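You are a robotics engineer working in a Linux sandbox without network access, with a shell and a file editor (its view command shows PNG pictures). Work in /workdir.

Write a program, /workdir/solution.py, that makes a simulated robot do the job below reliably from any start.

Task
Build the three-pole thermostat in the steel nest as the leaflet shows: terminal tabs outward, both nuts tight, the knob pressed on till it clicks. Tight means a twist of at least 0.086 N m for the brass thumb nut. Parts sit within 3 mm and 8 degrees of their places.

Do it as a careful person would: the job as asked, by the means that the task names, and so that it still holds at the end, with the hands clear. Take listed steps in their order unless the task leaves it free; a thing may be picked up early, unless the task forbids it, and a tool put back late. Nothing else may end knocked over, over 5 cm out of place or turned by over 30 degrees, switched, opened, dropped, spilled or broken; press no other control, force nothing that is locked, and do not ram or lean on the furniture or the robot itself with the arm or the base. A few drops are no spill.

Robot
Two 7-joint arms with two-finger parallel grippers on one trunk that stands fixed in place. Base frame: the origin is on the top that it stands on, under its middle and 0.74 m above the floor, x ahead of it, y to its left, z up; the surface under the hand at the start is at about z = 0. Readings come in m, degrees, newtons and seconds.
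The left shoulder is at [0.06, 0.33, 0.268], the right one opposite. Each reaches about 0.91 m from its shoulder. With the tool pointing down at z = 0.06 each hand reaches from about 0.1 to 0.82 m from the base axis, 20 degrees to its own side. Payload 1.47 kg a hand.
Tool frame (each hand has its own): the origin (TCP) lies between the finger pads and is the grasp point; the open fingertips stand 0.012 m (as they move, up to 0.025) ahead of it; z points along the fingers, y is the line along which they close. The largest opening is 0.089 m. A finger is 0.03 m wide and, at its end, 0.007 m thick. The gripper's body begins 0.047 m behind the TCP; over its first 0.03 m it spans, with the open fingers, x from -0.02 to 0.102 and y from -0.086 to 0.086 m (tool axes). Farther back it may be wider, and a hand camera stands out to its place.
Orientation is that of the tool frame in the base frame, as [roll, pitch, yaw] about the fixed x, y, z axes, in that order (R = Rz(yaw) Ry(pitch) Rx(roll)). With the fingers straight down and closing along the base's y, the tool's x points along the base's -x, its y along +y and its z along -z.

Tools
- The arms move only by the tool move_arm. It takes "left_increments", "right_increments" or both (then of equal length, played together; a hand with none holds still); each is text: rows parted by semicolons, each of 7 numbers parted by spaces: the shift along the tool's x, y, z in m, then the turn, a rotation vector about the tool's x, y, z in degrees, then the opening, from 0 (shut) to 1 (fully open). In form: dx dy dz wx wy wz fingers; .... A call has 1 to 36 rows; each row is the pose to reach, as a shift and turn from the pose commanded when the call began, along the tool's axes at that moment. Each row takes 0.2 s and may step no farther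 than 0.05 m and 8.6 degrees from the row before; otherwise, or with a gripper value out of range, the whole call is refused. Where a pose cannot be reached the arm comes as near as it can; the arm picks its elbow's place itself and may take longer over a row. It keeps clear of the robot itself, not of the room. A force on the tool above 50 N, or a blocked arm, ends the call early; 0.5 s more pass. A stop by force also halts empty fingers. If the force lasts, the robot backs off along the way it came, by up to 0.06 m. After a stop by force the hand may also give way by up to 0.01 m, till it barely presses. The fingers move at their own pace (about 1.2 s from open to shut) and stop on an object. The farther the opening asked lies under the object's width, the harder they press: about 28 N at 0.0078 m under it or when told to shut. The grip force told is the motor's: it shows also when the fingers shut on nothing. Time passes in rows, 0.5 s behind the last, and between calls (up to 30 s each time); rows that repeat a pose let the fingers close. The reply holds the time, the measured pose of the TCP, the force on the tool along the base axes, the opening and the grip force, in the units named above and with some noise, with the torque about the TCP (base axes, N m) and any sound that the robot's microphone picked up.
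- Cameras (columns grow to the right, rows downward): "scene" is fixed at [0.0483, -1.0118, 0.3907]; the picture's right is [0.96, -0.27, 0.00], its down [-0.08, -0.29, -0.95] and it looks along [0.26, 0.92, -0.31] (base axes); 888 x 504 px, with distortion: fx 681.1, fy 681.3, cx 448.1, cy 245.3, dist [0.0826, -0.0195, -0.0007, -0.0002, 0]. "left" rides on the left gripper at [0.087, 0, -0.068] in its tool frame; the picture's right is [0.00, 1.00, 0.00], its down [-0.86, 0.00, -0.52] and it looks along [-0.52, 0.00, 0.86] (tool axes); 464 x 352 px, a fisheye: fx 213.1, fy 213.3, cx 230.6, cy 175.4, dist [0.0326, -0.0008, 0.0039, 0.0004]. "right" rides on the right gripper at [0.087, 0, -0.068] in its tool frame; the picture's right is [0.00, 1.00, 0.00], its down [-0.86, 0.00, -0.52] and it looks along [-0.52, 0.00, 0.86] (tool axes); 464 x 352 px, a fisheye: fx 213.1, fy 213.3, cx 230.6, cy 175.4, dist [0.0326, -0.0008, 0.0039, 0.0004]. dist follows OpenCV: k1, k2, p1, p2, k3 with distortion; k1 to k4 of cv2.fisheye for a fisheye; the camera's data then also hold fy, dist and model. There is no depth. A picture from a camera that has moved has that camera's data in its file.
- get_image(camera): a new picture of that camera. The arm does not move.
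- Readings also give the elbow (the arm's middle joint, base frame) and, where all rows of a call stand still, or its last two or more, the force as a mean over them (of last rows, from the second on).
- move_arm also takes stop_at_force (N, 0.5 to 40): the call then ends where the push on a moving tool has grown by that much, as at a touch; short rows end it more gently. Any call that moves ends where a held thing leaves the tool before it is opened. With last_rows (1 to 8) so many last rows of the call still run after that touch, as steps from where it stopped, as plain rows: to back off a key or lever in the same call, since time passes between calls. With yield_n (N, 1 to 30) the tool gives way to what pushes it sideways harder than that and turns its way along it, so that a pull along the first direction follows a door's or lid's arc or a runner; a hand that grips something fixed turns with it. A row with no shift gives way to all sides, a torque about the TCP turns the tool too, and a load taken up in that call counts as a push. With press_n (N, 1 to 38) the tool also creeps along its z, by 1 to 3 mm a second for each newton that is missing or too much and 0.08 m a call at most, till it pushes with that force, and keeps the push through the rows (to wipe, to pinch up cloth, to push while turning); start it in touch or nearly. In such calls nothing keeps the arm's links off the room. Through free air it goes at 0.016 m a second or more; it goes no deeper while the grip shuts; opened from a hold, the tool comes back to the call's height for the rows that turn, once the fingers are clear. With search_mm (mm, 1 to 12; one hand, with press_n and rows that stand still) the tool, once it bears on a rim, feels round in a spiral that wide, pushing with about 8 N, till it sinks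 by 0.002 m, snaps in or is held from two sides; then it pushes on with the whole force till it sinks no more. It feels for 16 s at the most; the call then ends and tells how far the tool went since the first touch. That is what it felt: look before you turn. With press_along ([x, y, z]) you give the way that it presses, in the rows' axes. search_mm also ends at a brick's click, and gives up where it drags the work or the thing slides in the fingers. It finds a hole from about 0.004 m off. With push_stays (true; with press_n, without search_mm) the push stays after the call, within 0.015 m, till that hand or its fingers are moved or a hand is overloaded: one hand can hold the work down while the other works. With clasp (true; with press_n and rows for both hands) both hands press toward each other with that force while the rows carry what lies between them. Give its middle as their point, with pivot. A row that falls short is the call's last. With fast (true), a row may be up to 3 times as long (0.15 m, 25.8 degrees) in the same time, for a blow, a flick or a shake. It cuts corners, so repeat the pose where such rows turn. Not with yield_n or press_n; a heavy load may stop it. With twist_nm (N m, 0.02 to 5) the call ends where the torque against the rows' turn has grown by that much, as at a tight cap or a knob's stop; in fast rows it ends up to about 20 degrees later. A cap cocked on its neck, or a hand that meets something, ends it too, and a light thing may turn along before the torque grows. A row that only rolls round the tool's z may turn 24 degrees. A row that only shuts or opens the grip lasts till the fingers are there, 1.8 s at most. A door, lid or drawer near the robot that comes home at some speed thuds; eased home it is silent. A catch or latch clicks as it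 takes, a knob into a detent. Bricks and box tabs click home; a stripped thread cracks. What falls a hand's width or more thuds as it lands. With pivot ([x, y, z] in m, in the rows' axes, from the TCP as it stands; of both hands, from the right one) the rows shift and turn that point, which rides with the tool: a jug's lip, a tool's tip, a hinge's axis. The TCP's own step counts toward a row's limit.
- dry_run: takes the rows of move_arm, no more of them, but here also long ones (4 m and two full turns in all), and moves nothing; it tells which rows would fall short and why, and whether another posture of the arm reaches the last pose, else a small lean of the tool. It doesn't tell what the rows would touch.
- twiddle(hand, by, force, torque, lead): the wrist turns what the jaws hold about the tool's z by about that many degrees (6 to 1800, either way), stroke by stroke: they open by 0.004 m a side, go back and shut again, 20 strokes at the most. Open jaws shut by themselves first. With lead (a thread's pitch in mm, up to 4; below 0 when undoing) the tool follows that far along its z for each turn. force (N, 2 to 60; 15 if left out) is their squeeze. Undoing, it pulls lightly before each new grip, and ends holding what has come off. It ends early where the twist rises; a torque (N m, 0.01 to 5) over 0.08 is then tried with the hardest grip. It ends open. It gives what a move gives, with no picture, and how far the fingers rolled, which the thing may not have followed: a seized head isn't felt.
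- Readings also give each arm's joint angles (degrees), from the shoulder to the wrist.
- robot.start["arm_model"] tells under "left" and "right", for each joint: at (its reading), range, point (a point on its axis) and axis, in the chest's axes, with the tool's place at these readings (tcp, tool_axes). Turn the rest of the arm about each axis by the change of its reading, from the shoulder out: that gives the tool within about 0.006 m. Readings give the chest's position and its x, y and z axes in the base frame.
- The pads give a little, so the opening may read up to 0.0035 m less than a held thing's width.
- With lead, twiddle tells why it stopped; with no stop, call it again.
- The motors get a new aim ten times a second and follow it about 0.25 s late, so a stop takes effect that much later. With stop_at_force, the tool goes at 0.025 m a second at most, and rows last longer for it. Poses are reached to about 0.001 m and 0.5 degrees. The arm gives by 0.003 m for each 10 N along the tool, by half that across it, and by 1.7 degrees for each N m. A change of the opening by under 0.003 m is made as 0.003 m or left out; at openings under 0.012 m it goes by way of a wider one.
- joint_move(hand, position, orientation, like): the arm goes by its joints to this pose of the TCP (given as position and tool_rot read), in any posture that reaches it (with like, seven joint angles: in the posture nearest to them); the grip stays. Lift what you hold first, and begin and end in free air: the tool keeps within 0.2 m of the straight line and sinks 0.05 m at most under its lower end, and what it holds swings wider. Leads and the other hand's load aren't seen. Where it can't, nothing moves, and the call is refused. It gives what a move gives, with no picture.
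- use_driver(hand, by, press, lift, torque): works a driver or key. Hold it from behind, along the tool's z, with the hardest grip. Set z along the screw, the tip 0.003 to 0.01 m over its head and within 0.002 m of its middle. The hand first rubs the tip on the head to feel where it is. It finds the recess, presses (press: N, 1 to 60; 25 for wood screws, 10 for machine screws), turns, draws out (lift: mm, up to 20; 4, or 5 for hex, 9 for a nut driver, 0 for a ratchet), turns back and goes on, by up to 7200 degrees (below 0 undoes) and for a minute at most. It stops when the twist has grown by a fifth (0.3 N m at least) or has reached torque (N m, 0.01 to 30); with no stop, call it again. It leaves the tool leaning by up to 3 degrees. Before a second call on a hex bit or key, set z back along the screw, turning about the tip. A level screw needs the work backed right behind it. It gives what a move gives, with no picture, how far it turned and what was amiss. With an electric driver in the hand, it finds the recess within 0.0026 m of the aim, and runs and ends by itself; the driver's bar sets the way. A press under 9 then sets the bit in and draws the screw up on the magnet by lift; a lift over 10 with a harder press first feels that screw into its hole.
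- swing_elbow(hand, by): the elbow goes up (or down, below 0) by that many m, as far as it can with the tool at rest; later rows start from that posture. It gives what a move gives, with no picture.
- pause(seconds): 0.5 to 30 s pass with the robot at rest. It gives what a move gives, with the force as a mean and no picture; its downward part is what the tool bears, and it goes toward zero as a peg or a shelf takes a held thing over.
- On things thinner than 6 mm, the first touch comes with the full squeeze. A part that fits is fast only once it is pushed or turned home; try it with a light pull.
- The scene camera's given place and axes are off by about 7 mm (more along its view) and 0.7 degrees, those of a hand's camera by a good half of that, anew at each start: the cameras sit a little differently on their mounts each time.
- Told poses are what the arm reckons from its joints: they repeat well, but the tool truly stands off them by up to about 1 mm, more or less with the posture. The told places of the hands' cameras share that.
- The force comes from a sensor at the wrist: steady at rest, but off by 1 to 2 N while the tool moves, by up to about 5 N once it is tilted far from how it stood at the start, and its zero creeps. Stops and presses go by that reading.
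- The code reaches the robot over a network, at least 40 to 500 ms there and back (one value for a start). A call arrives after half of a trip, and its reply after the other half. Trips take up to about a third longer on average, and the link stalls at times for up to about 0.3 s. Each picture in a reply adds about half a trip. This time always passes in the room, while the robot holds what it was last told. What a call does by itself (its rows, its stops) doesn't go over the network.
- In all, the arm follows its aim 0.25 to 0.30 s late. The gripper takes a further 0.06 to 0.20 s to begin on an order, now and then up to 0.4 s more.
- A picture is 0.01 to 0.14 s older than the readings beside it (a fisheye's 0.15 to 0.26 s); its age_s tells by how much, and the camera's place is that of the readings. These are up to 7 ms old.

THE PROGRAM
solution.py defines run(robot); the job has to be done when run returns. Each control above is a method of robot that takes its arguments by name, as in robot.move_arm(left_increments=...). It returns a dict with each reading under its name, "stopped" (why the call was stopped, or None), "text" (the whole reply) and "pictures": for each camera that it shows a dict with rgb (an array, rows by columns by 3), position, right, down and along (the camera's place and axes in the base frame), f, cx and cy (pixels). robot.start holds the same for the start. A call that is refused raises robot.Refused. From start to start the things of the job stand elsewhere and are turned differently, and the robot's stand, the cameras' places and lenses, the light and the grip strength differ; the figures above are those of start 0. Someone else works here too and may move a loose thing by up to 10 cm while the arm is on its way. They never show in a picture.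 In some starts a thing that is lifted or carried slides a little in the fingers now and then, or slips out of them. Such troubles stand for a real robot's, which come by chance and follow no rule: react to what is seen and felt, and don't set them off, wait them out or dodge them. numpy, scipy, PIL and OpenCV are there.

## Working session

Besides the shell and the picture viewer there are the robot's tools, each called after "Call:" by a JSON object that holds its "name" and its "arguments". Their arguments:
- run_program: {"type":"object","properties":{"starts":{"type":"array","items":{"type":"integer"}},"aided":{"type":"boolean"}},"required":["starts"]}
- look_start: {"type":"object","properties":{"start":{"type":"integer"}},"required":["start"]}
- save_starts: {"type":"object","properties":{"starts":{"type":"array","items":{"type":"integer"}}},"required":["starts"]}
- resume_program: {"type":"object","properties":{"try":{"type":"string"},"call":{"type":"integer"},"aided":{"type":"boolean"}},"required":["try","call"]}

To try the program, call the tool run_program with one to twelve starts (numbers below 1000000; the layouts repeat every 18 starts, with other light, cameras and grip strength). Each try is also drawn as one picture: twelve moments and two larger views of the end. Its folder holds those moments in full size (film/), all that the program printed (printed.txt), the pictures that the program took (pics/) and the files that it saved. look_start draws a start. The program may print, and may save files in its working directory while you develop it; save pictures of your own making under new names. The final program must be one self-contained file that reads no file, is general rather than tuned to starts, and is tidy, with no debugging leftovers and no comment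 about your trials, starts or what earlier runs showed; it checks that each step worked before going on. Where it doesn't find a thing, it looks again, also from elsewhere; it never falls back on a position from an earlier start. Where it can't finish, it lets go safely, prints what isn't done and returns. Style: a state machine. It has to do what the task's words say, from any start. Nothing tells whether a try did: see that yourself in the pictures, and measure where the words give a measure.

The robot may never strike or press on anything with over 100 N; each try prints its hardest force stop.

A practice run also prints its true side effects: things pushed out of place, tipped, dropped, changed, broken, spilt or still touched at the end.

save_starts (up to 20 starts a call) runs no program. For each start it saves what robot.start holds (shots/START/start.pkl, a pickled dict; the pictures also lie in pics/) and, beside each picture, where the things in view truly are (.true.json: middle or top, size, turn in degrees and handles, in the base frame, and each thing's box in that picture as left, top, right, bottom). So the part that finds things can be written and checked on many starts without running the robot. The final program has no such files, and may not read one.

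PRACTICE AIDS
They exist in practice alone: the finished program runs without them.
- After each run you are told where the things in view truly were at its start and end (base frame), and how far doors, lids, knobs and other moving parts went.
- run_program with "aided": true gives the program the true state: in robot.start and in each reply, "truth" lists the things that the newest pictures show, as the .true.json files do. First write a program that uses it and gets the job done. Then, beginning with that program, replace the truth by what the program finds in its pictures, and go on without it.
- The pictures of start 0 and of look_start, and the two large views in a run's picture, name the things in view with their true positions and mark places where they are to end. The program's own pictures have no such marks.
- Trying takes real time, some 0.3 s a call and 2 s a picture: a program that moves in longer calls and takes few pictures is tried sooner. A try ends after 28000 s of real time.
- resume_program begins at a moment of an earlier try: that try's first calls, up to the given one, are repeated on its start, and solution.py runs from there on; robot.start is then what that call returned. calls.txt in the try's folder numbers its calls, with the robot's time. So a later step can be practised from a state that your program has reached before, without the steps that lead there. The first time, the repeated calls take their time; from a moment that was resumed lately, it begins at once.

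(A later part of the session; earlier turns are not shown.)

```bash
cd /workdir/dev; cat job.py
```

```text
from bench import *
from collections import Counter
from contextlib import suppress

MOST_TRIES = {"orient": 5, "search": 36, "approach": 20, "align": 14, "insert": 7, "check": 8, "tighten": 4, "click": 4,
              "inspect": 22, "recover": 12}
HOVER, PADS_GIVE = 12.0, 4.3
PECKING_RADII = (1.1, 1.8, 0.8, 2.4)
NUT_TORQUE, NUT_LEVEL, THREAD_PITCH, LEAST_RUN, LONGEST_RUN = 0.14, 5.5, 0.8, 1950, 3300
KNOB_PUSHES = (12, 21, 29, 36, 42, 47)


class Job:
    """The state machine: each state is a method that returns the next one."""

    def __init__(self, robot):
        self.link = Link(robot)
        self.arms = [Arm(self.link, name) for name in ("left", "right")]
        self.bench, self.todo, self.tries = Bench(self.arms), list(STEPS), Counter()
        self.overviews = [(arm, arm.view_of(arm.first_picture)) for arm in self.arms]
        self.uncalibrated, self.arm, self.plan = list(self.arms), self.arms[0], None
        self.hints, self.offset, self.seat, self.source = [], frame(), frame(), frame()
        self.mishaps, self.given_up = 0, False

    def run(self, state):
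        while state:
            self.tries[state.__name__] += 1
            if self.tries[state.__name__] > MOST_TRIES.get(state.__name__, np.inf):
                state = self.report if self.given_up else self.give_up
            log("==", state.__name__, self.todo[0].name if self.todo else "")  #dev
            DEV["state"] = state.__name__  #dev
            try:
                state = state()
            except Trouble as trouble:
                print(f"{state.__name__}: {trouble}")
                log("TROUBLE", trouble)  #dev
                state = self.recover

    @property
    def step(self):
        return self.todo[0]

    def park(self, arm):
        if not arm.parked:
            self.bench.space(arm, travelling=True).travel(arm.chain.forward(arm.rest), FULL_OPENING)
            arm.parked = True

    def bring(self, arm, goal, opening):
        """Clear the other arm away and take this one to the goal."""
        self.park(self.bench.other(arm))
        self.arm = arm
        self.bench.shunned.append((arm, goal))
        self.bench.space(arm, travelling=True).travel(goal, opening)
        self.bench.shunned.pop()

    def orient(self):
        """Find the nest and the leaflet, whose side tells which way round the thermostat is built."""
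        views = [view for _, view in self.overviews]
        nest = find_nest(views)
        layout = nest and find_leaflet(views, nest)
        if layout:
            self.bench.lay_out(*layout)
            return self.calibrate
        for arm in self.arms:
            arm.turn_wrist(-40 * np.sign(arm.rest[6]))
            self.overviews.append((arm, arm.look()))
        return self.orient

    def calibrate(self):
        """Measure a camera's mount from the fingers' outline against the bright nest."""
        bench, nest = self.bench, self.bench.nest
        arm = min(self.uncalibrated, key=lambda arm: np.linalg.norm(arm.pose[:3, 3] - nest.place))
        self.bring(arm, bench.over_nest(arm, 250), FULL_OPENING)
        view, mount = arm.look(), arm.mount
        if len(self.uncalibrated) == 2:
            seen = (find_nest([view]) or nest).pose
            nest.pose = seen @ frame(yaw=180 * (apart(seen, nest.pose)[1] > 90))
            bench.take_in(arm, view)
        self.bring(arm, bench.over_nest(arm, 50), FULL_OPENING)
        bench.shunned.append((arm, arm.aim))
        close_view = arm.calibrate(nest.solids)
        views = [view for owner, view in self.overviews if owner is arm] + [view, close_view]
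        for view in views:
            view.pose = view.tool @ arm.mount
        found = fit(views[-2:], NEST.solids, nest.pose, (5, 5, 0.01, 0.01, 0.01, 2))
        log("nest", to_twist(inv(nest.pose) @ found.pose), found.quality)  #dev
        if found.quality < 0.5:
            arm.mount = mount
            raise Trouble("the nest is not where it was seen")
        nest.pose = found.pose
        if len(self.uncalibrated) == 2:
            bench.loose = []
        for view in views[:-1]:
            bench.take_in(arm, view)
        self.uncalibrated.remove(arm)
        bench.shunned.clear()
        return self.calibrate if self.uncalibrated else self.choose

    def choose(self):
        """Plan how to fetch the next part."""
        if self.given_up or not self.todo:
            return self.withdraw
        bench = self.bench
        log(show(bench.loose))  #dev
        if is_near(bench.nest.place, bench.suspects, NEST_RADIUS):
            return self.inspect
        crowding = [thing for thing in bench.parts if bench.from_nest(thing.place) < NEST_RADIUS
                    and (thing.fallen or thing.kind in (BRACKET, NUT, KNOB))]
        due = [thing for thing in bench.parts if thing.kind is self.step.kind]
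        self.plan = bench.plan(self.step, crowding) or bench.plan(self.step, due)
        if due and not self.plan:
            bench.shunned.clear()
        return self.approach if self.plan else self.inspect if bench.suspects else self.search

    def search(self):
        """Look at the nearest stretch of the bench that has not been seen well."""
        bench = self.bench
        self.hints = self.hints or bench.expect(self.step.kind)
        spot, height = bench.next_spot(self.hints)
        viewpoint = bench.viewpoint(spot, height, 7.0 * self.tries["search"])
        log("search", spot, height, viewpoint is not None)  #dev
        if viewpoint:
            self.bring(*viewpoint, FULL_OPENING)
            view = self.arm.look()
            bench.take_in(self.arm, view)
            bench.add_suspects(self.arm, view, self.step.kind)
            bench.suspects.sort(key=lambda place: -min(np.linalg.norm(place - hint) for hint in self.hints))
            log("suspects", np.round(bench.suspects).tolist())  #dev
        return self.choose

    def inspect(self):
        """Look at a doubtful place from three sides, to learn what is there and how it lies."""
        bench, spot, views = self.bench, self.bench.suspects.pop(), []
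        nearest = max(65, 1.6 * self.step.kind.reach)
        bench.inspected.append(spot)
        for _ in range(8):
            viewpoint = len(views) < 3 and bench.close_up(spot, nearest, [view.eye for view in views])
            if not viewpoint:
                break
            with suppress(NoWay):
                self.bring(*viewpoint, FULL_OPENING)
                views.append(self.arm.look())
                bench.take_in(self.arm, views[-1])
        bench.study(spot, self.step.kind, views)
        return self.choose

    def doubt(self, thing):
        """Have the place of a thing inspected next."""
        self.bench.suspects.append(np.array([*thing.middle[:2], max(0, thing.cloud[:, 2].min())]))
        return self.inspect

    def approach(self):
        """Hover over the part and look at it from near by."""
        plan, arm, bench = self.plan, self.plan.arm, self.bench
        tool = plan.thing.pose @ plan.hold
        rise = max(plan.thing.cloud[:, 2].max() + 25, 52) - lowest(placed(hand_volume(plan.opening), tool))
        log("plan", arm.name, show([plan.thing]), plan.grip and plan.grip[1:], plan.opening, "cost", plan.cost, plan.turn, to_twist(plan.goal), "leans", *[np.degrees(np.arctan2(T[2, 0], -T[2, 2])).round() for T in (tool, plan.goal @ plan.hold)])  #dev
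        self.bring(arm, drawn_back(tool, rise), plan.opening)
        if plan.thing.fallen:
            self.source = plan.goal
            if not bench.still_lies(plan.thing, arm.look()):
                return self.doubt(plan.thing)
            return self.grasp if plan.grip else self.drag
        thing = bench.take_in(arm, arm.look(), plan.thing)
        log("shown", show([thing] if thing else []), thing and getattr(thing, "info", None))  #dev
        if not thing:
            self.hints = [plan.thing.place, *(self.hints or bench.expect(self.step.kind))]
            bench.forget(plan.thing.place, 130)
            return self.doubt(plan.thing) if bench.is_upset(plan.thing.place, 25) else self.choose
        if not bench.is_clear(thing):
            return self.doubt(thing)
        self.plan, self.source = bench.plan(self.step, [thing]), thing.pose
        if not self.plan:
            return self.choose
        distance, angle = apart(thing.pose @ self.plan.hold, tool)
        if self.plan.arm is not arm or distance > 12 or angle > 20:
            return self.approach
        return self.grasp if self.plan.grip else self.drag

    def miss(self, kind, place):
        """Note that a part has gone astray near this place."""
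        self.bench.upset(kind, place * (1, 1, 0))
        self.hints = []

    def drag(self):
        """Draw a part out of a place that is too cramped to grip it there."""
        plan, arm = self.plan, self.arm
        arm.feel(raised(plan.thing.pose @ plan.hold, -3), 3, step=3)
        arm.follow(line(arm.aim, frame(plan.goal[:3, 3] - plan.thing.place) @ arm.aim, 2.5), press_n=3)
        arm.aim = arm.pose
        self.bench.shunned.append((arm, arm.aim))
        arm.go(raised(arm.aim, 50))
        self.bench.take_away(plan.thing)
        self.miss(plan.thing.kind, plan.thing.place)
        return self.doubt(Thing(plan.thing.kind, plan.goal))

    def grasp(self):
        plan, arm = self.plan, self.arm
        tool = plan.thing.pose @ plan.hold
        arm.opening = plan.opening
        arm.go(drawn_back(tool, max(0, (arm.aim - tool)[2, 3])))
        depth = plan.thing.cloud[:, 2].max() - lowest(placed(hand_volume(plan.opening), tool))
        arm.go(drawn_back(tool, max(0, depth) + 4))
        blocked = arm.feel(tool, 9, step=3) and apart(arm.pose, tool)[0] > 2.5
        if not blocked:
            arm.grip(0)
        log("width", arm.width, "tool off", to_twist(inv(tool) @ arm.pose))  #dev
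        if blocked or not -min(PADS_GIVE, 0.3 * plan.grip.width + 0.5) < arm.width - plan.grip.width < 2:
            self.bench.shunned.append((arm, tool))
            self.bench.take_away(plan.thing)
            self.miss(plan.thing.kind, plan.thing.place)
            raise Trouble(f"the fingers did not get hold of the {plan.thing.kind.name}")
        aside = (inv(arm.pose) @ plan.thing.pose - inv(plan.hold))[:3, 3] * (1, 0, 1)
        arm.load = Thing(plan.thing.kind, frame(aside) @ inv(plan.hold))
        self.bench.take_away(plan.thing)
        self.mishaps = 0
        return self.carry

    def locate_load(self, view):
        arm = self.arm
        held = find_load(view, arm.load, arm.width, solids_of(self.bench.assembly + self.bench.loose))
        log("held", to_twist(inv(view.tool) @ held.pose @ inv(arm.load.pose)), held.quality, held.count)  #dev
        if held.quality > 0.35:
            arm.load.pose = inv(view.tool) @ held.pose

    def carry(self):
        arm, plan = self.arm, self.plan
        self.bring(arm, raised(plan.goal @ inv(arm.load.pose), 50 if plan.turn is None else self.step.entry + HOVER), 0)
        self.make_sure_of_load()
        return self.set_down if plan.turn is None else self.align

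    @property
    def holding(self):
        return self.arm.load and self.arm.width > self.plan.grip.width - PADS_GIVE - 0.5

    def make_sure_of_load(self):
        if not self.holding:
            raise Trouble(f"the {self.arm.load.kind.name} has left the fingers")

    def locate_seat(self, view, part_pose):
        base = self.bench.fitted(self.step.base)[0]
        self.offset = self.bench.register(view, base, placed(self.step.kind.solids, part_pose))
        self.seat = self.offset @ base.pose @ self.step.seat @ frame(yaw=self.plan.turn)

    def align(self):
        """See how the part sits in the fingers and where its seat is, and bring the one over the other."""
        arm, step = self.arm, self.step
        view = arm.look()
        self.make_sure_of_load()
        self.locate_load(view)
        self.locate_seat(view, view.tool @ arm.load.pose)
        error = to_twist(inv(self.seat) @ view.tool @ arm.load.pose)
        log("correction", error)  #dev
        if np.linalg.norm(error[:2]) < 2.5 and np.linalg.norm(error[3:]) < 2:
            return self.insert
        arm.go(raised(self.seat @ inv(arm.load.pose), step.entry + HOVER))
        return self.align

    def height_of_load(self):
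        return (inv(self.seat) @ self.arm.pose @ self.arm.load.pose)[2, 3]

    def touch(self, aside):
        """Lift the part a little and lower it, shifted aside, till it bears; returns its height over the seat."""
        arm, height = self.arm, self.height_of_load()
        tool, lift = self.seat @ inv(arm.load.pose) @ frame(aside), np.clip(self.step.entry + HOVER - height, 0, 5)
        arm.move([raised(arm.aim, lift), raised(tool, height + lift)])
        lifted = self.height_of_load() - height  #dev
        arm.feel(raised(tool, -10), 6)
        first = self.height_of_load()  #dev
        height = (inv(self.seat) @ arm.press(8) @ arm.load.pose)[2, 3]
        log("touch", aside[:2], "lift %.1f: %.1f %.1f %.1f" % (lifted, first, height, self.height_of_load()), "off", (inv(self.seat) @ arm.pose @ arm.load.pose)[:2, 3], "F", arm.force)  #dev
        self.make_sure_of_load()
        return height

    def insert(self):
        """Lower the part into its seat; while it lands on the rim, try again a little to each side."""
        arm, step, attempt = self.arm, self.step, self.tries["insert"] - 1
        self.link.sounds.clear()
        if step.kind in (TERMINAL, BRIDGE, NUT):
            slide = self.touch(3 * (-1) ** attempt * Y) - step.entry
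            arm.load.pose = frame(slide * Z) @ arm.load.pose
        ring = rot(Z, np.array([0, 120, 240, 60, 180, 300]) + 30 * attempt) @ X * PECKING_RADII[attempt % 4]
        for aside in (np.zeros(3), *ring):
            if self.touch(aside) < step.short + min(3.0, (step.entry - step.short) / 2):
                return self.tighten if step.kind is NUT else self.release
        arm.go(raised(arm.aim, step.entry + HOVER - self.height_of_load()))
        if attempt == 2:
            return self.put_aside
        return self.align

    def turn_nut(self, way, **options):
        """Twiddle one way till something stops it; returns what that was and how far the fingers rolled.
        Each run begins at a level where the fingers clear the bracket and still reach a nut that is right down."""
        arm, grip, stopped, rolled = self.arm, self.step.grip, None, 0.0
        level = self.bench.seat(self.step)[2, 3] + NUT_LEVEL + fingertip(grip.width)
        while not stopped and rolled < LONGEST_RUN:
            arm.grip(grip.width + self.step.release)
            arm.aim = arm.pose
            arm.go(raised(arm.aim, level - arm.aim[2, 3]))
            log("level", arm.pose[2, 3] - level)  #dev
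            stopped = arm.use("twiddle", by=1800 * way, lead=THREAD_PITCH * way, **options)
            rolled += max(abs(self.link.latest.get("fingers rolled", 0)), 100)
        arm.opening = arm.width
        log("rolled", rolled)  #dev
        return stopped or "", rolled

    def tighten(self):
        """Run the nut down its thread till the wrist feels the torque; undo one that binds or does not take."""
        arm, plan = self.arm, self.plan
        arm.load = None
        stopped, rolled = self.turn_nut(1, torque=NUT_TORQUE)
        if "torque" in stopped and rolled > LEAST_RUN:
            return self.release
        if "come off" not in self.turn_nut(-1)[0]:
            return self.tighten
        arm.grip(0)
        if arm.feel(raised(arm.aim, HOVER + 2), 4):
            return self.tighten
        arm.load = Thing(NUT, inv(plan.hold))
        self.plan = plan._replace(turn=plan.turn + yaw_of(inv(self.seat) @ arm.pose @ arm.load.pose))
        return self.turn_over if "torque" not in stopped and self.bench.is_upset(self.source[:3, 3]) else self.align

    def turn_over(self):
        """A nut that has fallen and does not take lies on its other face, which looks the same."""
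        self.arm.load.pose, self.source = self.arm.load.pose @ OTHER_FACE, self.source @ OTHER_FACE
        self.plan = self.plan._replace(goal=self.plan.goal @ OTHER_FACE, hold=inv(self.arm.load.pose))
        return self.put_aside

    def release(self):
        arm, step = self.arm, self.step
        arm.grip(self.plan.grip.width + step.release)
        arm.load = None
        arm.go(raised(arm.aim, step.kind.height - self.plan.grip.tip + 12))
        return self.click if step.kind is KNOB else self.check

    def click(self):
        """Press on the knob with shut fingers, harder and harder, till it snaps home."""
        arm = self.arm
        top = self.seat @ self.plan.hold
        top[:3, 3] = apply(self.seat, (0, 0, KNOB.height + fingertip(0)))
        arm.opening = 0
        arm.go(raised(top, 12))
        arm.grip(0)
        zero = arm.force
        arm.feel(raised(top, -6), 4)
        for push in KNOB_PUSHES:
            force = arm.force - zero
            shift = frame((force[0] / 3.5, force[1] / 3.5, (force[2] - push - 3 * self.tries["click"] + 3) / 2.6))
            if self.link.heard("snap") or arm.follow(line(arm.aim, shift @ arm.aim, 1.5) + [shift @ arm.aim] * 2):
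                break
            log("push", push, arm.force - zero, (arm.pose - top)[:3, 3])  #dev
        arm.go(raised(arm.aim, 45))
        arm.opening = 60
        arm.go(raised(top, 18))
        return self.check if self.link.heard("snap") else self.click

    def check(self):
        """See that the part sits in its seat; in doubt look again from elsewhere, then take it up anew."""
        arm, step, bench = self.arm, self.step, self.bench
        view = arm.look()
        self.locate_seat(view, self.seat)
        others = placed(solids_of(bench.assembly), self.offset)
        found = max((fit([view], step.kind.solids, raised(self.seat, height), (0.4, 0.4, 2, 1, 1, 2), others,
                         reaches=(5, 3, 2, 2)) for height in (0, 3, 6)), key=lambda found: found.quality)
        log("seated", to_twist(inv(self.seat) @ found.pose), found.quality, found.count)  #dev
        if found.quality > 0.45 and abs((inv(self.seat) @ found.pose)[2, 3]) < min(3.2, 0.55 * step.entry):
            return self.go_on
        log("NOT SEATED")  #dev
        if self.tries["check"] % 2 or step.kind in (NUT, KNOB):
            arm.go(raised(arm.aim, max(10, 118 - arm.aim[2, 3])))
            arm.turn_wrist(-35 * np.sign(arm.joints[6]))
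            return self.check
        if found.quality < 0.45:
            self.miss(step.kind, self.seat[:3, 3])
            raise Trouble(f"the {step.kind.name} is not in its seat")
        self.plan = self.plan._replace(thing=Thing(step.kind, found.pose), opening=self.plan.grip.width + step.release)
        return self.grasp

    def go_on(self):
        """Count the part to the assembly and turn to the next step."""
        step, bench = self.todo.pop(0), self.bench
        bench.assembly.append(Thing(step.kind, bench.seat(step)))
        bench.shunned.clear()
        bench.suspects.clear()
        self.tries.clear()
        self.hints = []
        return self.choose

    def put_aside(self):
        """Change the plan so that the held part goes to a free place, or else back to where it was taken."""
        self.bench.shunned.append((self.arm, self.plan.goal @ self.plan.hold))
        goal = next(self.bench.free_places(self.plan, self.source[:3, :3]), self.source)
        self.plan = self.plan._replace(goal=goal, turn=None)
        return self.carry

    def set_down(self):
        """Put the part on a free place, to be taken anew."""
        arm, plan = self.arm, self.plan
        tool = plan.goal @ inv(arm.load.pose)
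        arm.feel(raised(tool, HOVER + 3), 6, step=5)
        arm.feel(raised(tool, -5), 5)
        if (arm.pose - tool)[2, 3] > 9 and self.mishaps < 5:
            self.bench.forget(plan.goal[:3, 3], 2 * arm.load.kind.radius + 30)
            raise Trouble(f"the place for the {arm.load.kind.name} is not free")
        arm.grip(plan.opening)
        thing, arm.load = Thing(arm.load.kind, plan.goal), None
        arm.go(way_out(thing.kind, arm.aim)[-1])
        thing.fallen = thing.kind.settled([thing.pose])[0] > 0
        if not thing.fallen:
            thing.pose = frame(thing.place * (1, 1, 0) + Z * thing.cloud[:, 2].min(), yaw_of(thing.pose))
        if plan.thing.fallen or thing.fallen:
            self.miss(thing.kind, thing.place)
        self.bench.loose.append(thing)
        return self.doubt(thing) if thing.fallen else self.choose

    def recover(self):
        """With a part in the fingers try again, then put it aside, then put it down; else let go and survey."""
        arm = self.arm
        if not self.bench.assembly:
            return self.report if self.given_up else self.orient
        if self.holding:
            self.mishaps += 1
            arm.grip(0)
            if self.mishaps < 5:
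                self.bench.space(arm, travelling=True).lift(LEVELS[1])
                return self.carry if self.mishaps == 1 else self.put_aside
            held = arm.aim @ arm.load.pose
            self.plan = self.plan._replace(goal=arm.load.kind.resting(held[:3, 3] * (1, 1, 0), held[:3, :3]))
            return self.set_down
        if arm.load:
            self.miss(arm.load.kind, arm.pose[:3, 3])
            self.bench.shunned.clear()
            arm.load = None
        arm.grip(arm.width + 5)
        self.bench.space(arm, travelling=True).lift(LEVELS[2])
        arm.grip(FULL_OPENING)
        if self.given_up or not self.todo:
            return self.withdraw
        return self.calibrate if self.uncalibrated else self.survey

    def survey(self):
        """Look at what has happened. The capsule only lies in its seat, so a falling part may have knocked it out."""
        bench, view = self.bench, self.arm.look()
        over_nest = bench.from_nest(view.tool[:3, 3]) < NEST_RADIUS + 40
        if over_nest and bench.assembly[-1].kind is CAPSULE and not bench.stays_seated(view):
            self.miss(CAPSULE, bench.assembly.pop().place)
            self.todo.insert(0, step_for(CAPSULE))
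        bench.take_in(self.arm, view)
        bench.add_suspects(self.arm, view, self.step.kind)
        log("suspects", np.round(bench.suspects).tolist())  #dev
        return self.choose

    def give_up(self):
        self.given_up, self.mishaps = True, 1
        self.tries = Counter(recover=6)
        return self.recover

    def withdraw(self):
        self.park(self.arm)
        return self.report

    def report(self):
        print("Not done: " + ", ".join(step.name for step in self.todo) if self.todo else "The thermostat is built.")


def run(robot):
    DEV["file"] = open("log.txt", "w")  #dev
    job = Job(robot)
    DEV["job"] = job  #dev
    job.run(job.orient)
```

```bash
cd /workdir/dev; cat bench.py
```

```text
from steps import *
from contextlib import contextmanager
from itertools import chain, islice
from scipy.spatial import KDTree

CLEAR, UPSET_RADIUS, NEST_RADIUS, DRAG = 0.85, 200.0, 85.0, 28.0

Plan = namedtuple("Plan", "cost arm thing grip hold opening goal turn")
Plan.__doc__ = """How a thing is taken ('hold' is the tool's pose in its frame) and the pose that it is brought to.
'turn' is its yaw in its seat, or None if the goal is a place on the mat. Without a grip the thing is dragged."""


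def is_near(places, others, distance):
    """Whether the place, or each of the places, lies within the distance of any of the others."""
    offsets = places[..., None, :2] - np.reshape(others, (-1, 3))[:, :2]
    return np.any(np.linalg.norm(offsets, axis=-1) < distance, axis=-1)


def reach_of(view):
    return min(500.0, 2.0 * view.eye[2])


def leaflet_probes():
    """The leaflet's lower margin and the mat before it and beside its corners."""
    slope, x = np.array([0, np.cos(np.radians(55)), np.sin(np.radians(55))]), np.linspace(-1, 1, 24)
    groups = [(np.outer(200 * x, X) + 9 * slope, PAPER, 1), (np.outer(200 * x, X) - 9 * Y, MAT, 1)]
    for side in SIDES:
        groups += [(np.outer(201 * side + 3 * x, X) + np.outer(12 + 6 * x, slope), PAPER, 0.4),
                   (np.outer(221 * side + 4 * x, X) + np.outer(-1 + 0 * x, Y), MAT, 0.4)]
    return Probes(groups)


def find_nest(views):
    found = []
    for view in views:
        scan = Scan(view, [])
        found += [scan.examine(NEST, pose, []) for pose in scan.candidates(NEST, [], 800)]
    return max((thing for thing in found if thing.score > SURE), key=lambda thing: thing.score, default=None)


def find_leaflet(views, nest):
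    """The nest's pose with its y toward the leaflet, and the leaflet's pose; None if that is not seen."""
    probes, scans, best = leaflet_probes(), [Scan(view, []) for view in views], (0, None)
    places = np.array(list(product(np.arange(-180, 181, 6), np.arange(140, 301, 5), [0])), float)
    for scan in scans:
        scan.likeness[PAPER] = scan.likeness[[PAPER, MATERIALS.index("steel"), MATERIALS.index("silver")]].max(0)
    for half_turn, yaw in product((0, 180), (-5, -2.5, 0, 2.5, 5)):
        turned = nest.pose @ frame(yaw=half_turn)
        points = apply(turned, places[:, None] + probes.points @ rot(Z, yaw).T)
        scores = np.array([probes.score(*scan.read(points, probes.material)) for scan in scans])
        totals = scores.sum(0) * (scores.max(0) > CLEAR)
        if totals.max() > best[0]:
            best = totals.max(), (turned, turned @ frame(places[np.argmax(totals)], yaw))
    log("leaflet", best[0], best[1] and to_twist(inv(best[1][0]) @ best[1][1]))  #dev
    return best[1]


def find_load(view, load, width, others):
    """Where the held thing is; it may have slid down in the fingers."""
    about, slack = view.tool @ frame((0, 0, fingertip(width) - 3)), (0.3, 0.3, 2, 0.2, 0.7, 0.5)
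    held, reaches = view.tool @ load.pose, (6, 4, 3, 2, 2)
    fits = {slide: fit([view], load.kind.solids, raised(held, -slide), slack, others, about, reaches)
            for slide in (0, 4, 8)}
    return fits[max(fits, key=lambda slide: fits[slide].quality - 0.02 * slide)]


class Bench:
    """What is known of the bench: the furniture, the assembly so far and the loose things."""

    def __init__(self, arms):
        self.arms, self.assembly, self.loose = arms, [], []
        self.columns = [solid for arm in arms for solid in arm.column]
        self.furniture, self.furniture_cloud = [], np.zeros((0, 3))
        self.furnish(mast_model())
        self.spots, self.seen_from = np.zeros((0, 3)), np.zeros(0)
        self.shunned, self.upsets, self.suspects, self.inspected = [], [], [], []

    def furnish(self, solids):
        self.furniture += solids
        self.furniture_cloud = surface(self.furniture, 18.0)

    def lay_out(self, nest_pose, leaflet_pose):
        """Take in where the nest and the furniture stand, and list the spots where a part might lie."""
        self.assembly = [Thing(NEST, nest_pose)]
        self.furnish(placed(leaflet_model(), leaflet_pose) + placed(board_model(), nest_pose))
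        spots = apply(nest_pose, list(product(np.arange(-600, 601, 40), np.arange(-400, 401, 40), [8])))
        reach = np.min([np.linalg.norm((spots - arm.chain.shoulder)[:, :2], axis=1) for arm in self.arms], axis=0)
        free = gaps(self.fixed_solids, spots, 30) > 14
        self.spots = spots[free & (reach < 880) & (spots[:, 0] > -30)]
        self.seen_from = np.full(len(self.spots), np.inf)
        for arm in self.arms:
            arm.rest, arm.parked = self.resting_posture(arm), False

    def resting_posture(self, arm):
        """A posture in which the arm waits, drawn in and away from the nest."""
        shoulder, options = arm.chain.shoulder, []
        space = Space(arm, self.nest.cloud, self.furniture_cloud, self.other(arm).chain.shoulder[None])
        for outward, turn, height in product(range(-30, 51, 10), (0, 90, -90), (300, 370)):
            bearing = outward * np.sign(shoulder[1])
            tool = pointing_down(shoulder * (1, 1, 0) + 280 * rot(Z, bearing) @ X + height * Z, bearing + turn)
            cost, joints = space.cost(tool, FULL_OPENING, 0)
            x, y, _ = apply(inv(self.nest.pose), tool[:3, 3])
            cost += abs(turn) / 30 + height / 20 - outward / 3 + max(0, 400 - np.hypot(x, y)) / 3
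            options.append((cost if y < 340 else np.inf, joints))
        cost, joints = min(options, key=lambda option: option[0])
        return joints if np.isfinite(cost) else arm.joints

    @property
    def nest(self):
        return self.assembly[0]

    @property
    def fixed_solids(self):
        return self.furniture + self.columns + solids_of(self.assembly)

    @property
    def trays(self):
        return [thing for thing in self.loose if thing.kind in TRAYS]

    @property
    def parts(self):
        return [thing for thing in self.loose if thing.kind in PARTS]

    @property
    def wanted(self):
        return [kind for kind in PARTS if len(self.fitted(kind)) < kind.count]

    def fitted(self, kind):
        return [thing for thing in self.assembly if thing.kind is kind]

    def other(self, arm):
        return self.arms[1 - self.arms.index(arm)]

    def space(self, arm, without=(), travelling=False):
        """The room for an arm to work in while the other rests, or to travel in now, clear above the assembly."""
        clouds, other = [thing.cloud for thing in self.assembly + self.loose if thing not in without], self.other(arm)
        if travelling:
            top = max(thing.cloud[:, 2].max() for thing in self.assembly)
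            clouds.append(surface(placed([box("unknown", span(110), span(110), (0, top))], self.nest.pose), 9.0))
        limbs = surface(other.solids(other.joints if travelling else other.rest), 25.0)
        return Space(arm, np.concatenate(clouds), self.furniture_cloud, limbs, 8.0 * travelling)

    def seat(self, step):
        """Where the step's part is to sit, also if what takes it is still to come."""
        bases = self.fitted(step.base)
        return (bases[0].pose if bases else self.seat(step_for(step.base))) @ step.seat

    def from_nest(self, places):
        return np.linalg.norm((places - self.nest.place)[..., :2], axis=-1)

    def take_away(self, taken):
        """Strike a thing off the list, and whatever else was thought to lie in its place."""
        self.loose = self.trays + [thing for thing in self.parts if gaps(taken.solids, thing.cloud, 5).min() > 0]

    @contextmanager
    def leaving_out(self, thing):
        """The bench as it will be once the thing has been taken."""
        loose, self.loose = self.loose, [other for other in self.loose if other is not thing]
        yield
        self.loose = loose

    def forget(self, place, radius):
        """Count the spots round a place as not yet seen."""
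        self.seen_from[is_near(self.spots, [place], radius)] = np.inf

    def upset(self, kind, place):
        """Note that a part may have fallen near this place."""
        self.upsets.append((kind, place))
        self.inspected = [other for other in self.inspected if not is_near(other, [place], UPSET_RADIUS)]

    def is_upset(self, places, radius=UPSET_RADIUS):
        return is_near(places, [place for _, place in self.upsets], radius)

    def is_clear(self, thing):
        """Whether a part has been seen well enough to be sure how it lies."""
        return (thing.score > CLEAR or thing.fallen or not self.is_upset(thing.place)
                or is_near(thing.place, self.inspected, 6))

    def expect(self, kind):
        """The places where a missing part is likeliest; the spots round them count as not yet seen.
        A large part that fell over the nest may hang on the assembly, where it hardly stands out."""
        upsets = [place for other, place in self.upsets if other is kind]
        if not kind.small and is_near(self.nest.place, upsets, NEST_RADIUS):
            self.suspects += [apply(self.nest.pose, (0, 22 * side, 30)) for side in SIDES]
        homes = [tray.place for tray in self.trays if tray.kind.solids[0].material == kind.home]
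        for place in upsets + homes:
            self.forget(place, UPSET_RADIUS if upsets else 90)
        return upsets + homes or [self.nest.place]

    def in_the_way(self, arm, view):
        other = self.other(arm)
        return other.solids(other.joints) + (placed(arm.load.solids, view.tool) if arm.load else [])

    def take_in(self, arm, view, expected=None):
        """Bring the list of loose things up to date with a view; returns the expected one as it shows there."""
        self.loose = [thing for thing in self.loose if thing is not expected]
        fallen = [thing for thing in self.loose if thing.fallen]
        scan, reach = Scan(view, self.fixed_solids + self.in_the_way(arm, view) + solids_of(fallen)), reach_of(view)
        seen = np.all([scan.shows(self.spots + 22 * offset, reach) for offset in (X, Y, -X, -Y)], axis=0)
        self.seen_from[seen] = np.minimum(self.seen_from, np.linalg.norm(self.spots - view.eye, axis=1))[seen]
        self.merge(scan, TRAYS, [], reach)
        scan.cover([solid for tray in self.trays for solid in tray.solids[1:]])
        self.loose = self.trays + [thing for thing in self.parts if thing.kind in self.wanted]
        found = self.merge(scan, self.wanted, self.trays, reach)
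        return expected and self.find_again(scan, expected, found)

    def find_again(self, scan, expected, found):
        for thing in found:
            if np.linalg.norm(thing.place - expected.place) < 0.5 * expected.kind.radius + 10:
                return thing if thing.kind is expected.kind else None
        thing = scan.examine(expected.kind, expected.pose, self.trays)
        log("second look", show([thing]), thing.info)  #dev
        if thing.score < 0.8 * SURE:
            return None
        self.loose.append(thing)
        return thing

    def add_suspects(self, arm, view, kind):
        """List whatever looks like a fallen part of this kind and is not known as something else."""
        known = [thing for thing in self.parts if self.is_clear(thing)]
        scan = Scan(view, self.furniture + arm.column + self.in_the_way(arm, view) + solids_of(known))
        for place in scan.patches(kind, self.trays + self.assembly, reach_of(view)):
            listed = self.inspected + self.suspects + [thing.middle for thing in known]
            is_new = not is_near(place, listed, 0.5 * kind.radius + 5)
            if is_new and self.is_upset(place) and is_near(place, self.spots, 90):
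                self.suspects.append(place)

    def study(self, spot, kind, views):
        """Replace what was thought to lie at the spot by what the views show there: this kind or one like it."""
        replaced = [thing for thing in self.parts if is_near(thing.middle, [spot], 6 if self.is_clear(thing) else 14)]
        self.loose = [thing for thing in self.loose if thing not in replaced]
        others, supports = solids_of(self.parts), self.trays + self.assembly
        kinds = [other for other in self.wanted if other.solids[0].material == kind.solids[0].material]
        overhead = [solid for solid in solids_of(supports) if solid.pose[2, 3] > spot[2] + 20]
        scans = [Scan(view, others + overhead + self.furniture + self.columns) for view in views]
        thing = scans and find_anyhow(scans, kinds, spot, supports, others + solids_of(supports))
        log("studied", spot, len(views), thing and (show([thing]), tilt_of(thing.pose).round(), thing.middle))  #dev
        if not thing or thing.score < 0.55 or gaps(solids_of(self.assembly), thing.middle[None], 5)[0] < 1:
            self.loose += [thing for thing in replaced if thing.score > 0.75 and not thing.fallen]
            return
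        if thing.kind is NUT and any(old.fallen and old.pose[:3, 2] @ thing.pose[:3, 2] < 0 for old in replaced):
            thing.pose = thing.pose @ OTHER_FACE
        floor = floor_under(thing.place[None], self.trays)[0][0]
        thing.fallen = tilt_of(thing.pose) > (7 if thing.kind.small else 4) or thing.place[2] > floor + 3
        thing.pixel = 0.7
        if not thing.fallen:
            thing.pose = frame((*thing.middle[:2], floor), yaw_of(thing.pose))
        self.take_away(thing)
        self.loose.append(thing)
        self.inspected.append(thing.place)

    def stays_seated(self, view):
        """Whether the view shows the part fitted last in its seat, and turned as it was."""
        last, others = self.assembly[-1], solids_of(self.assembly[:-1])
        fits = {turn: fit([view], last.kind.solids, last.pose @ frame(yaw=turn), (2, 2, 1, 1, 1, 2), others)
                for turn in range(-180, 180, 6)}
        found = fits[max(fits, key=lambda turn: fits[turn].count * (fits[turn].quality + 0.03 * (turn == 0)))]
        return found.quality > 0.5 and apart(found.pose, last.pose)[1] < 6

    def still_lies(self, thing, view):
        """Whether the view shows the fallen thing in its place, which is then corrected."""
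        others = solids_of([other for other in self.loose + self.assembly if other is not thing])
        found = fit([view], thing.kind.whole, thing.pose, (1, 1, 0.01, 0.01, 0.01, 1), others, reaches=(4, 3, 2, 2))
        log("lies", to_twist(inv(frame(thing.place)) @ found.pose @ inv(thing.pose) @ frame(thing.place)), found.quality, found.count)  #dev
        thing.pose = found.pose
        return found.quality > 0.35 + 0.1 * thing.kind.small or found.count < 8

    def merge(self, scan, kinds, trays, reach):
        """Drop the things that the scan belies and add those that it shows anew or more finely."""
        old = {thing: scan.colour(thing, trays) for thing in self.loose if thing.kind in kinds and not thing.fallen}
        belied = [thing for thing in old if old[thing] < 0.33 and scan.shows(thing.cloud, reach).mean() > 0.7]
        self.loose = [thing for thing in self.loose if thing not in belied]
        found = [thing for thing in scan.things(kinds, trays, reach, belied) if is_near(thing.place, self.spots, 90)]
        for new in found:
            rivals = [thing for thing in self.loose if thing in old and (thing.kind is new.kind and new.kind in TRAYS or
                      gaps(thing.solids, new.cloud, 5).min() < 1)]
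            if all(new.score > thing.score * (new.pixel / thing.pixel) ** 0.5 - 0.12 or old[thing] < 0.45
                   for thing in rivals):
                self.loose = [thing for thing in self.loose if thing not in rivals] + [new]
        return [thing for thing in found if thing in self.loose]

    def register(self, view, base, others):
        """How far off the assembly stands in this view; the base part's own play is taken up as well."""
        solids = solids_of(self.assembly)
        whole = fit([view], solids, frame(), (2, 2, 0.5, 0.15, 0.15, 1), others, frame(base.place))
        if whole.quality < 0.4:
            raise Trouble("the assembly does not look as it should")
        rest = placed(solids_of([thing for thing in self.assembly if thing is not base]), whole.pose) + others
        play = 0.3, 0.3, 0.1, 0.02, 0.02, 0.3
        part = fit([view], base.kind.solids, whole.pose @ base.pose, play, rest, reaches=(3, 2, 2))
        log("register", to_twist(inv(frame(base.place)) @ whole.pose @ frame(base.place)), whole.quality, whole.count, "base", to_twist(inv(whole.pose @ base.pose) @ part.pose), part.quality, part.count)  #dev
        if base is not self.nest:
            base.pose = inv(whole.pose) @ part.pose
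        return whole.pose

    def next_spot(self, hints):
        """The spot nearest to the hints that has not been seen well, and a height to look at it from."""
        if not np.any(self.seen_from > 320):
            self.forget(self.nest.place, np.inf)
        closely = self.is_upset(self.spots) | np.all(self.seen_from <= 470)
        unseen = self.seen_from > np.where(closely, 320, 470)
        distance = np.min([np.linalg.norm(self.spots - hint, axis=1) for hint in hints], axis=0)
        nearest = np.argmin(np.where(unseen, distance, np.inf))
        self.seen_from[is_near(self.spots, [self.spots[nearest]], 60)] = 320
        return self.spots[nearest], 160 if closely[nearest] else 250

    def over_nest(self, arm, height):
        """A pose over the empty nest, with the fingers closing along its length if they can."""
        space, options = self.space(arm), []
        for yaw in range(0, 360, 15):
            tool = self.nest.pose @ pointing_down(10 * rot(Z, yaw) @ X + height * Z, yaw)
            cost, joints = space.cost(tool, FULL_OPENING, 0)
            if np.isfinite(cost) and not self.is_shunned(arm, tool):
                options.append((cost + self.effort(arm, tool, joints) + abs(wrap(yaw - 90, 180)), tool))
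        if not options:
            raise Trouble(f"the {arm.name} hand does not reach the nest")
        return min(options, key=lambda option: option[0])[1]

    def is_shunned(self, arm, tool):
        """Whether the arm has already failed at this pose."""
        return any(arm is other and np.linalg.norm((tool - pose)[:2, 3]) < 25 and apart(tool, pose)[1] < 12
                   for other, pose in self.shunned)

    def effort(self, arm, tool, joints):
        """The cost of getting an arm from where it is to a posture."""
        change = np.linalg.norm(tool[:2, 3] - arm.pose[:2, 3]) / 30 + apart(tool, arm.pose)[1] / 12
        crossing = max(0, -tool[1, 3] * np.sign(arm.chain.shoulder[1]) - 120) / 8
        return min(change, 15) + abs(joints[6] - arm.joints[6]) / 30 + crossing + 15 * arm.parked

    def viewpoint(self, spot, height, turn=0.0):
        """An arm and a pose from which it sees the spot well, or None."""
        for leans in ((0,), (25, -20), (45,)):
            options = []
            for arm in self.arms:
                space = self.space(arm)
                for yaw, lean in product(np.arange(0, 360, 30.0) + turn, leans):
                    tool = pointing_down(spot, yaw, lean) @ frame((0, 0, -height))
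                    cost, joints = space.cost(tool, FULL_OPENING, 0)
                    if np.isfinite(cost) and not self.is_shunned(arm, tool):
                        options.append((cost + self.effort(arm, tool, joints), arm, tool))
            if options:
                return min(options, key=lambda option: option[0])[1:]
        return None

    def close_up(self, spot, nearest, eyes):
        """An arm and a pose from which it sees the spot from near by and from another side than the eyes, or None."""
        options = []
        for arm in self.arms:
            space = self.space(arm)
            for yaw, lean, distance in product(range(0, 360, 20), (-20, 0), (nearest, nearest + 55)):
                tool = pointing_down(spot + 5 * Z, yaw, lean) @ frame((0, 0, -distance))
                cost, joints = space.cost(tool, FULL_OPENING, 0)
                turn = min([120] + [abs(wrap(yaw - np.degrees(np.arctan2(*(eye - spot)[1::-1])))) for eye in eyes])
                if np.isfinite(cost) and turn > 30 and not self.is_shunned(arm, tool):
                    options.append((cost + 2 * self.effort(arm, tool, joints) + lean + distance - turn, arm, tool))
        return min(options, key=lambda option: option[0])[1:] if options else None

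    def picks(self, thing, grips, leans):
        """All ways to take the thing, as plans that lack their goal."""
        for arm in self.arms:
            space = self.space(arm, without=[thing])
            for grip, lean in product(grips, leans):
                for yaw, (slack, extra) in product(grip.yaws, ((14, 0), (7, 15))):
                    hold, opening = tool_for(grip, yaw, lean), min(grip.width + slack, FULL_OPENING)
                    tool = thing.pose @ hold
                    grazes = lean and gaps(placed(hand_volume(opening), hold), thing.kind.cloud, 5).min() < 0.3
                    if grazes or self.is_shunned(arm, tool):
                        continue
                    cost, joints = space.cost(tool, opening, max(60, thing.kind.height + 25 - grip.tip))
                    if np.isfinite(cost):
                        cost += extra + abs(lean) + self.effort(arm, tool, joints)
                        yield Plan(cost, arm, thing, grip, hold, opening, None, None), joints, space

    def plan(self, step, things):
        """The best plan for one of the things: to its seat if that can be done, else to a handier place."""
        things = sorted(things, key=lambda thing: -thing.score)
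        standing, fallen = ([thing for thing in things if thing.fallen == flag] for flag in (False, True))
        for plans in ((self.plan_to_seat(step, thing) for thing in standing if thing.kind is step.kind),
                      (self.plan_to_shift(step, thing) for thing in standing[:3]),
                      map(self.plan_to_right, fallen),
                      (self.plan_to_shift(step, thing) for thing in fallen if tilt_of(thing.pose) < 25),
                      map(self.plan_to_drag, things[:3])):
            plans = [plan for plan in plans if plan]
            if plans:
                return min(plans, key=lambda plan: plan.cost - 60 * plan.thing.score)
        return None

    def plan_to_seat(self, step, thing):
        """The easiest way to take the thing and seat it in the same grip, or None."""
        seat, plans = self.seat(step), []
        for turn in range(0, 360, step.kind.period or 90):
            grip = step.grip._replace(shift=step.grip.shift * np.cos(np.radians(turn)))
            for plan, joints, space in self.picks(thing, [grip], (0,)):
                yaw = turn if step.kind.period else turn + yaw_of(pointing_down(Z, 0) @ inv(plan.hold))
                goal = seat @ frame(yaw=yaw)
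                cost, end = space.cost(raised(goal @ plan.hold, step.short + 1), grip.width + step.release, 80)
                if np.isfinite(cost) and not self.is_shunned(plan.arm, goal @ plan.hold):
                    cost += plan.cost + abs(end[6] - joints[6]) / 12 + 20 * (turn % 180 > 0)
                    plans.append(plan._replace(cost=cost, goal=goal, turn=yaw))
        return min(plans, key=lambda plan: plan.cost, default=None)

    def plan_to_shift(self, step, thing):
        """The easiest way to take the thing anyhow and put it where it can be taken properly, or None."""
        step = step if thing.kind is step.kind else step_for(thing.kind)
        for leans in ((0,), (15, -15, 30, -30), (-36, -42, 45)):
            picks = [plan._replace(cost=plan.cost + extra)
                     for grips, extra in (([step.grip], 0), (SPARE_GRIPS[thing.kind], 25))
                     for plan, _, _ in self.picks(thing, grips, leans)]
            for plan in sorted(picks, key=lambda plan: plan.cost)[:4]:
                for goal in islice(self.free_places(plan, rot(Z, yaw_of(thing.pose))), 8):
                    with self.leaving_out(thing):
                        if self.plan_to_seat(step, Thing(thing.kind, goal)):
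                            return plan._replace(goal=goal)
        return None

    def plan_to_right(self, thing):
        """The easiest way to take a fallen thing to the bare mat: nearer to upright, or where that can be done next."""
        plans = self.pinch_plans(thing)
        first = next(plans, None)
        if first and first.cost > NO_GAIN and can_gain(Thing(thing.kind, first.goal)):
            for plan in islice(chain([first], plans), 0, 48, 2):
                with self.leaving_out(thing):
                    onward = next(self.pinch_plans(Thing(thing.kind, plan.goal, fallen=True), NO_GAIN), None)
                if onward:
                    return plan
        return first

    def pinch_plans(self, thing, dearest=np.inf):
        """The ways to pinch a fallen thing and put it on the bare mat, the best first."""
        spaces = [self.space(arm, without=[thing]) for arm in self.arms]
        floor = floor_under(thing.place[None], self.trays)[0][0]
        for slack in (9, 4):
            options = []
            grips = [grip for grip in pinches(thing, spaces[0].things, floor, slack) if grip[0] < dearest]
            for (cost, tool, width, rotation), space in product(grips, spaces):
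                opening = min(width + slack, FULL_OPENING)
                awkward, joints = space.cost(tool, opening, 50)
                if np.isfinite(awkward) and not self.is_shunned(space.arm, tool):
                    cost += awkward / 2 + self.effort(space.arm, tool, joints) + 4 * (width + slack - opening)
                    grip, hold = Grip(ALL_ROUND, width, 0), inv(thing.pose) @ tool
                    options.append((Plan(cost, space.arm, thing, grip, hold, opening, None, None), rotation))
            options.sort(key=lambda option: option[0].cost)
            for gains in (True, False):
                for plan, rotation in [option for option in options if (option[0].cost < NO_GAIN) == gains][:16]:
                    yield from (plan._replace(goal=goal) for goal in self.free_places(plan, rotation))

    def plan_to_drag(self, thing):
        """The easiest way to put the shut fingertips on the thing and draw it toward more room, or None."""
        heights, points = thing.cloud[:, 2], self.space(self.arms[0], without=[thing]).things
        top = thing.cloud[heights > heights.max() - 1].mean(0)
        tree = KDTree(points[points[:, 2] > heights.min() + 3, :2])
        ways = DRAG * rot(Z, np.arange(0, 360, 30.0)) @ X
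        room = np.min([tree.query((top + k * ways)[:, :2])[0] / k for k in (0.5, 1)], axis=0)
        room[is_near(top + ways, [pose[:3, 3] for _, pose in self.shunned], DRAG - 6)] /= 4
        way, plans = ways[np.argmax(room)], []
        for arm in self.arms:
            space = self.space(arm, without=[thing] + [other for other in self.parts if other.fallen])
            for yaw, shift in product(range(0, 360, 15), (0, 12, -12, 17, -17)):
                tool = pointing_down(top - Z, yaw) @ frame((shift, 0, -fingertip(0)))
                cost, joints = space.cost(tool, 0, 50)
                if np.isfinite(cost) and not self.is_shunned(arm, tool):
                    cost += space.cost(frame(way) @ tool, 0, 50)[0] + self.effort(arm, tool, joints) + abs(shift)
                    plans.append(Plan(cost, arm, thing, None, inv(thing.pose) @ tool, 0, frame(way) @ thing.pose, None))
        return min((plan for plan in plans if np.isfinite(plan.cost)), key=lambda plan: plan.cost, default=None)

    def free_places(self, plan, rotation):
        """Poses on the bare mat, the handiest first, in which the plan's grip can put its thing down."""
        kind, space = plan.thing.kind, self.space(plan.arm, without=[plan.thing])
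        spots = self.spots[np.isfinite(self.seen_from)] * (1, 1, 0)
        obstacles = np.concatenate([space.things, surface(self.fixed_solids, 18.0)])
        room = KDTree(obstacles[obstacles[:, 2] < 250, :2]).query(spots[:, :2])[0] - kind.radius
        room[self.from_nest(spots) < 110 + kind.radius] = 0
        costs = np.linalg.norm(spots - plan.thing.place, axis=1) + self.from_nest(spots)
        reach = np.linalg.norm((spots - plan.arm.chain.shoulder)[:, :2], axis=1)
        costs += 3 * abs(reach - 450) + 5 * np.maximum(230 - spots[:, 0], 0) - 8 * np.minimum(room, 60)
        costs += 200 * self.is_upset(spots, 30 + 1.5 * kind.radius)
        for _ in range(8):
            if room.max() < 25:
                return
            spot = spots[np.argmin(np.where(room < 25, np.inf, costs))]
            room[is_near(spots, [spot], 60)] = 0
            goals = [kind.resting(spot, rot(Z, turn) @ rotation) for turn in range(-135, 181, 45)]
            options = [(max(space.cost(tool, plan.opening, 70)[0] for tool in way_out(kind, goal @ plan.hold))
                        + apart(goal, plan.thing.pose)[1] / 10, goal) for goal in goals]
            yield from (goal for cost, goal in sorted(options, key=lambda option: option[0])
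                        if cost < 75 and not self.is_shunned(plan.arm, goal @ plan.hold))
```

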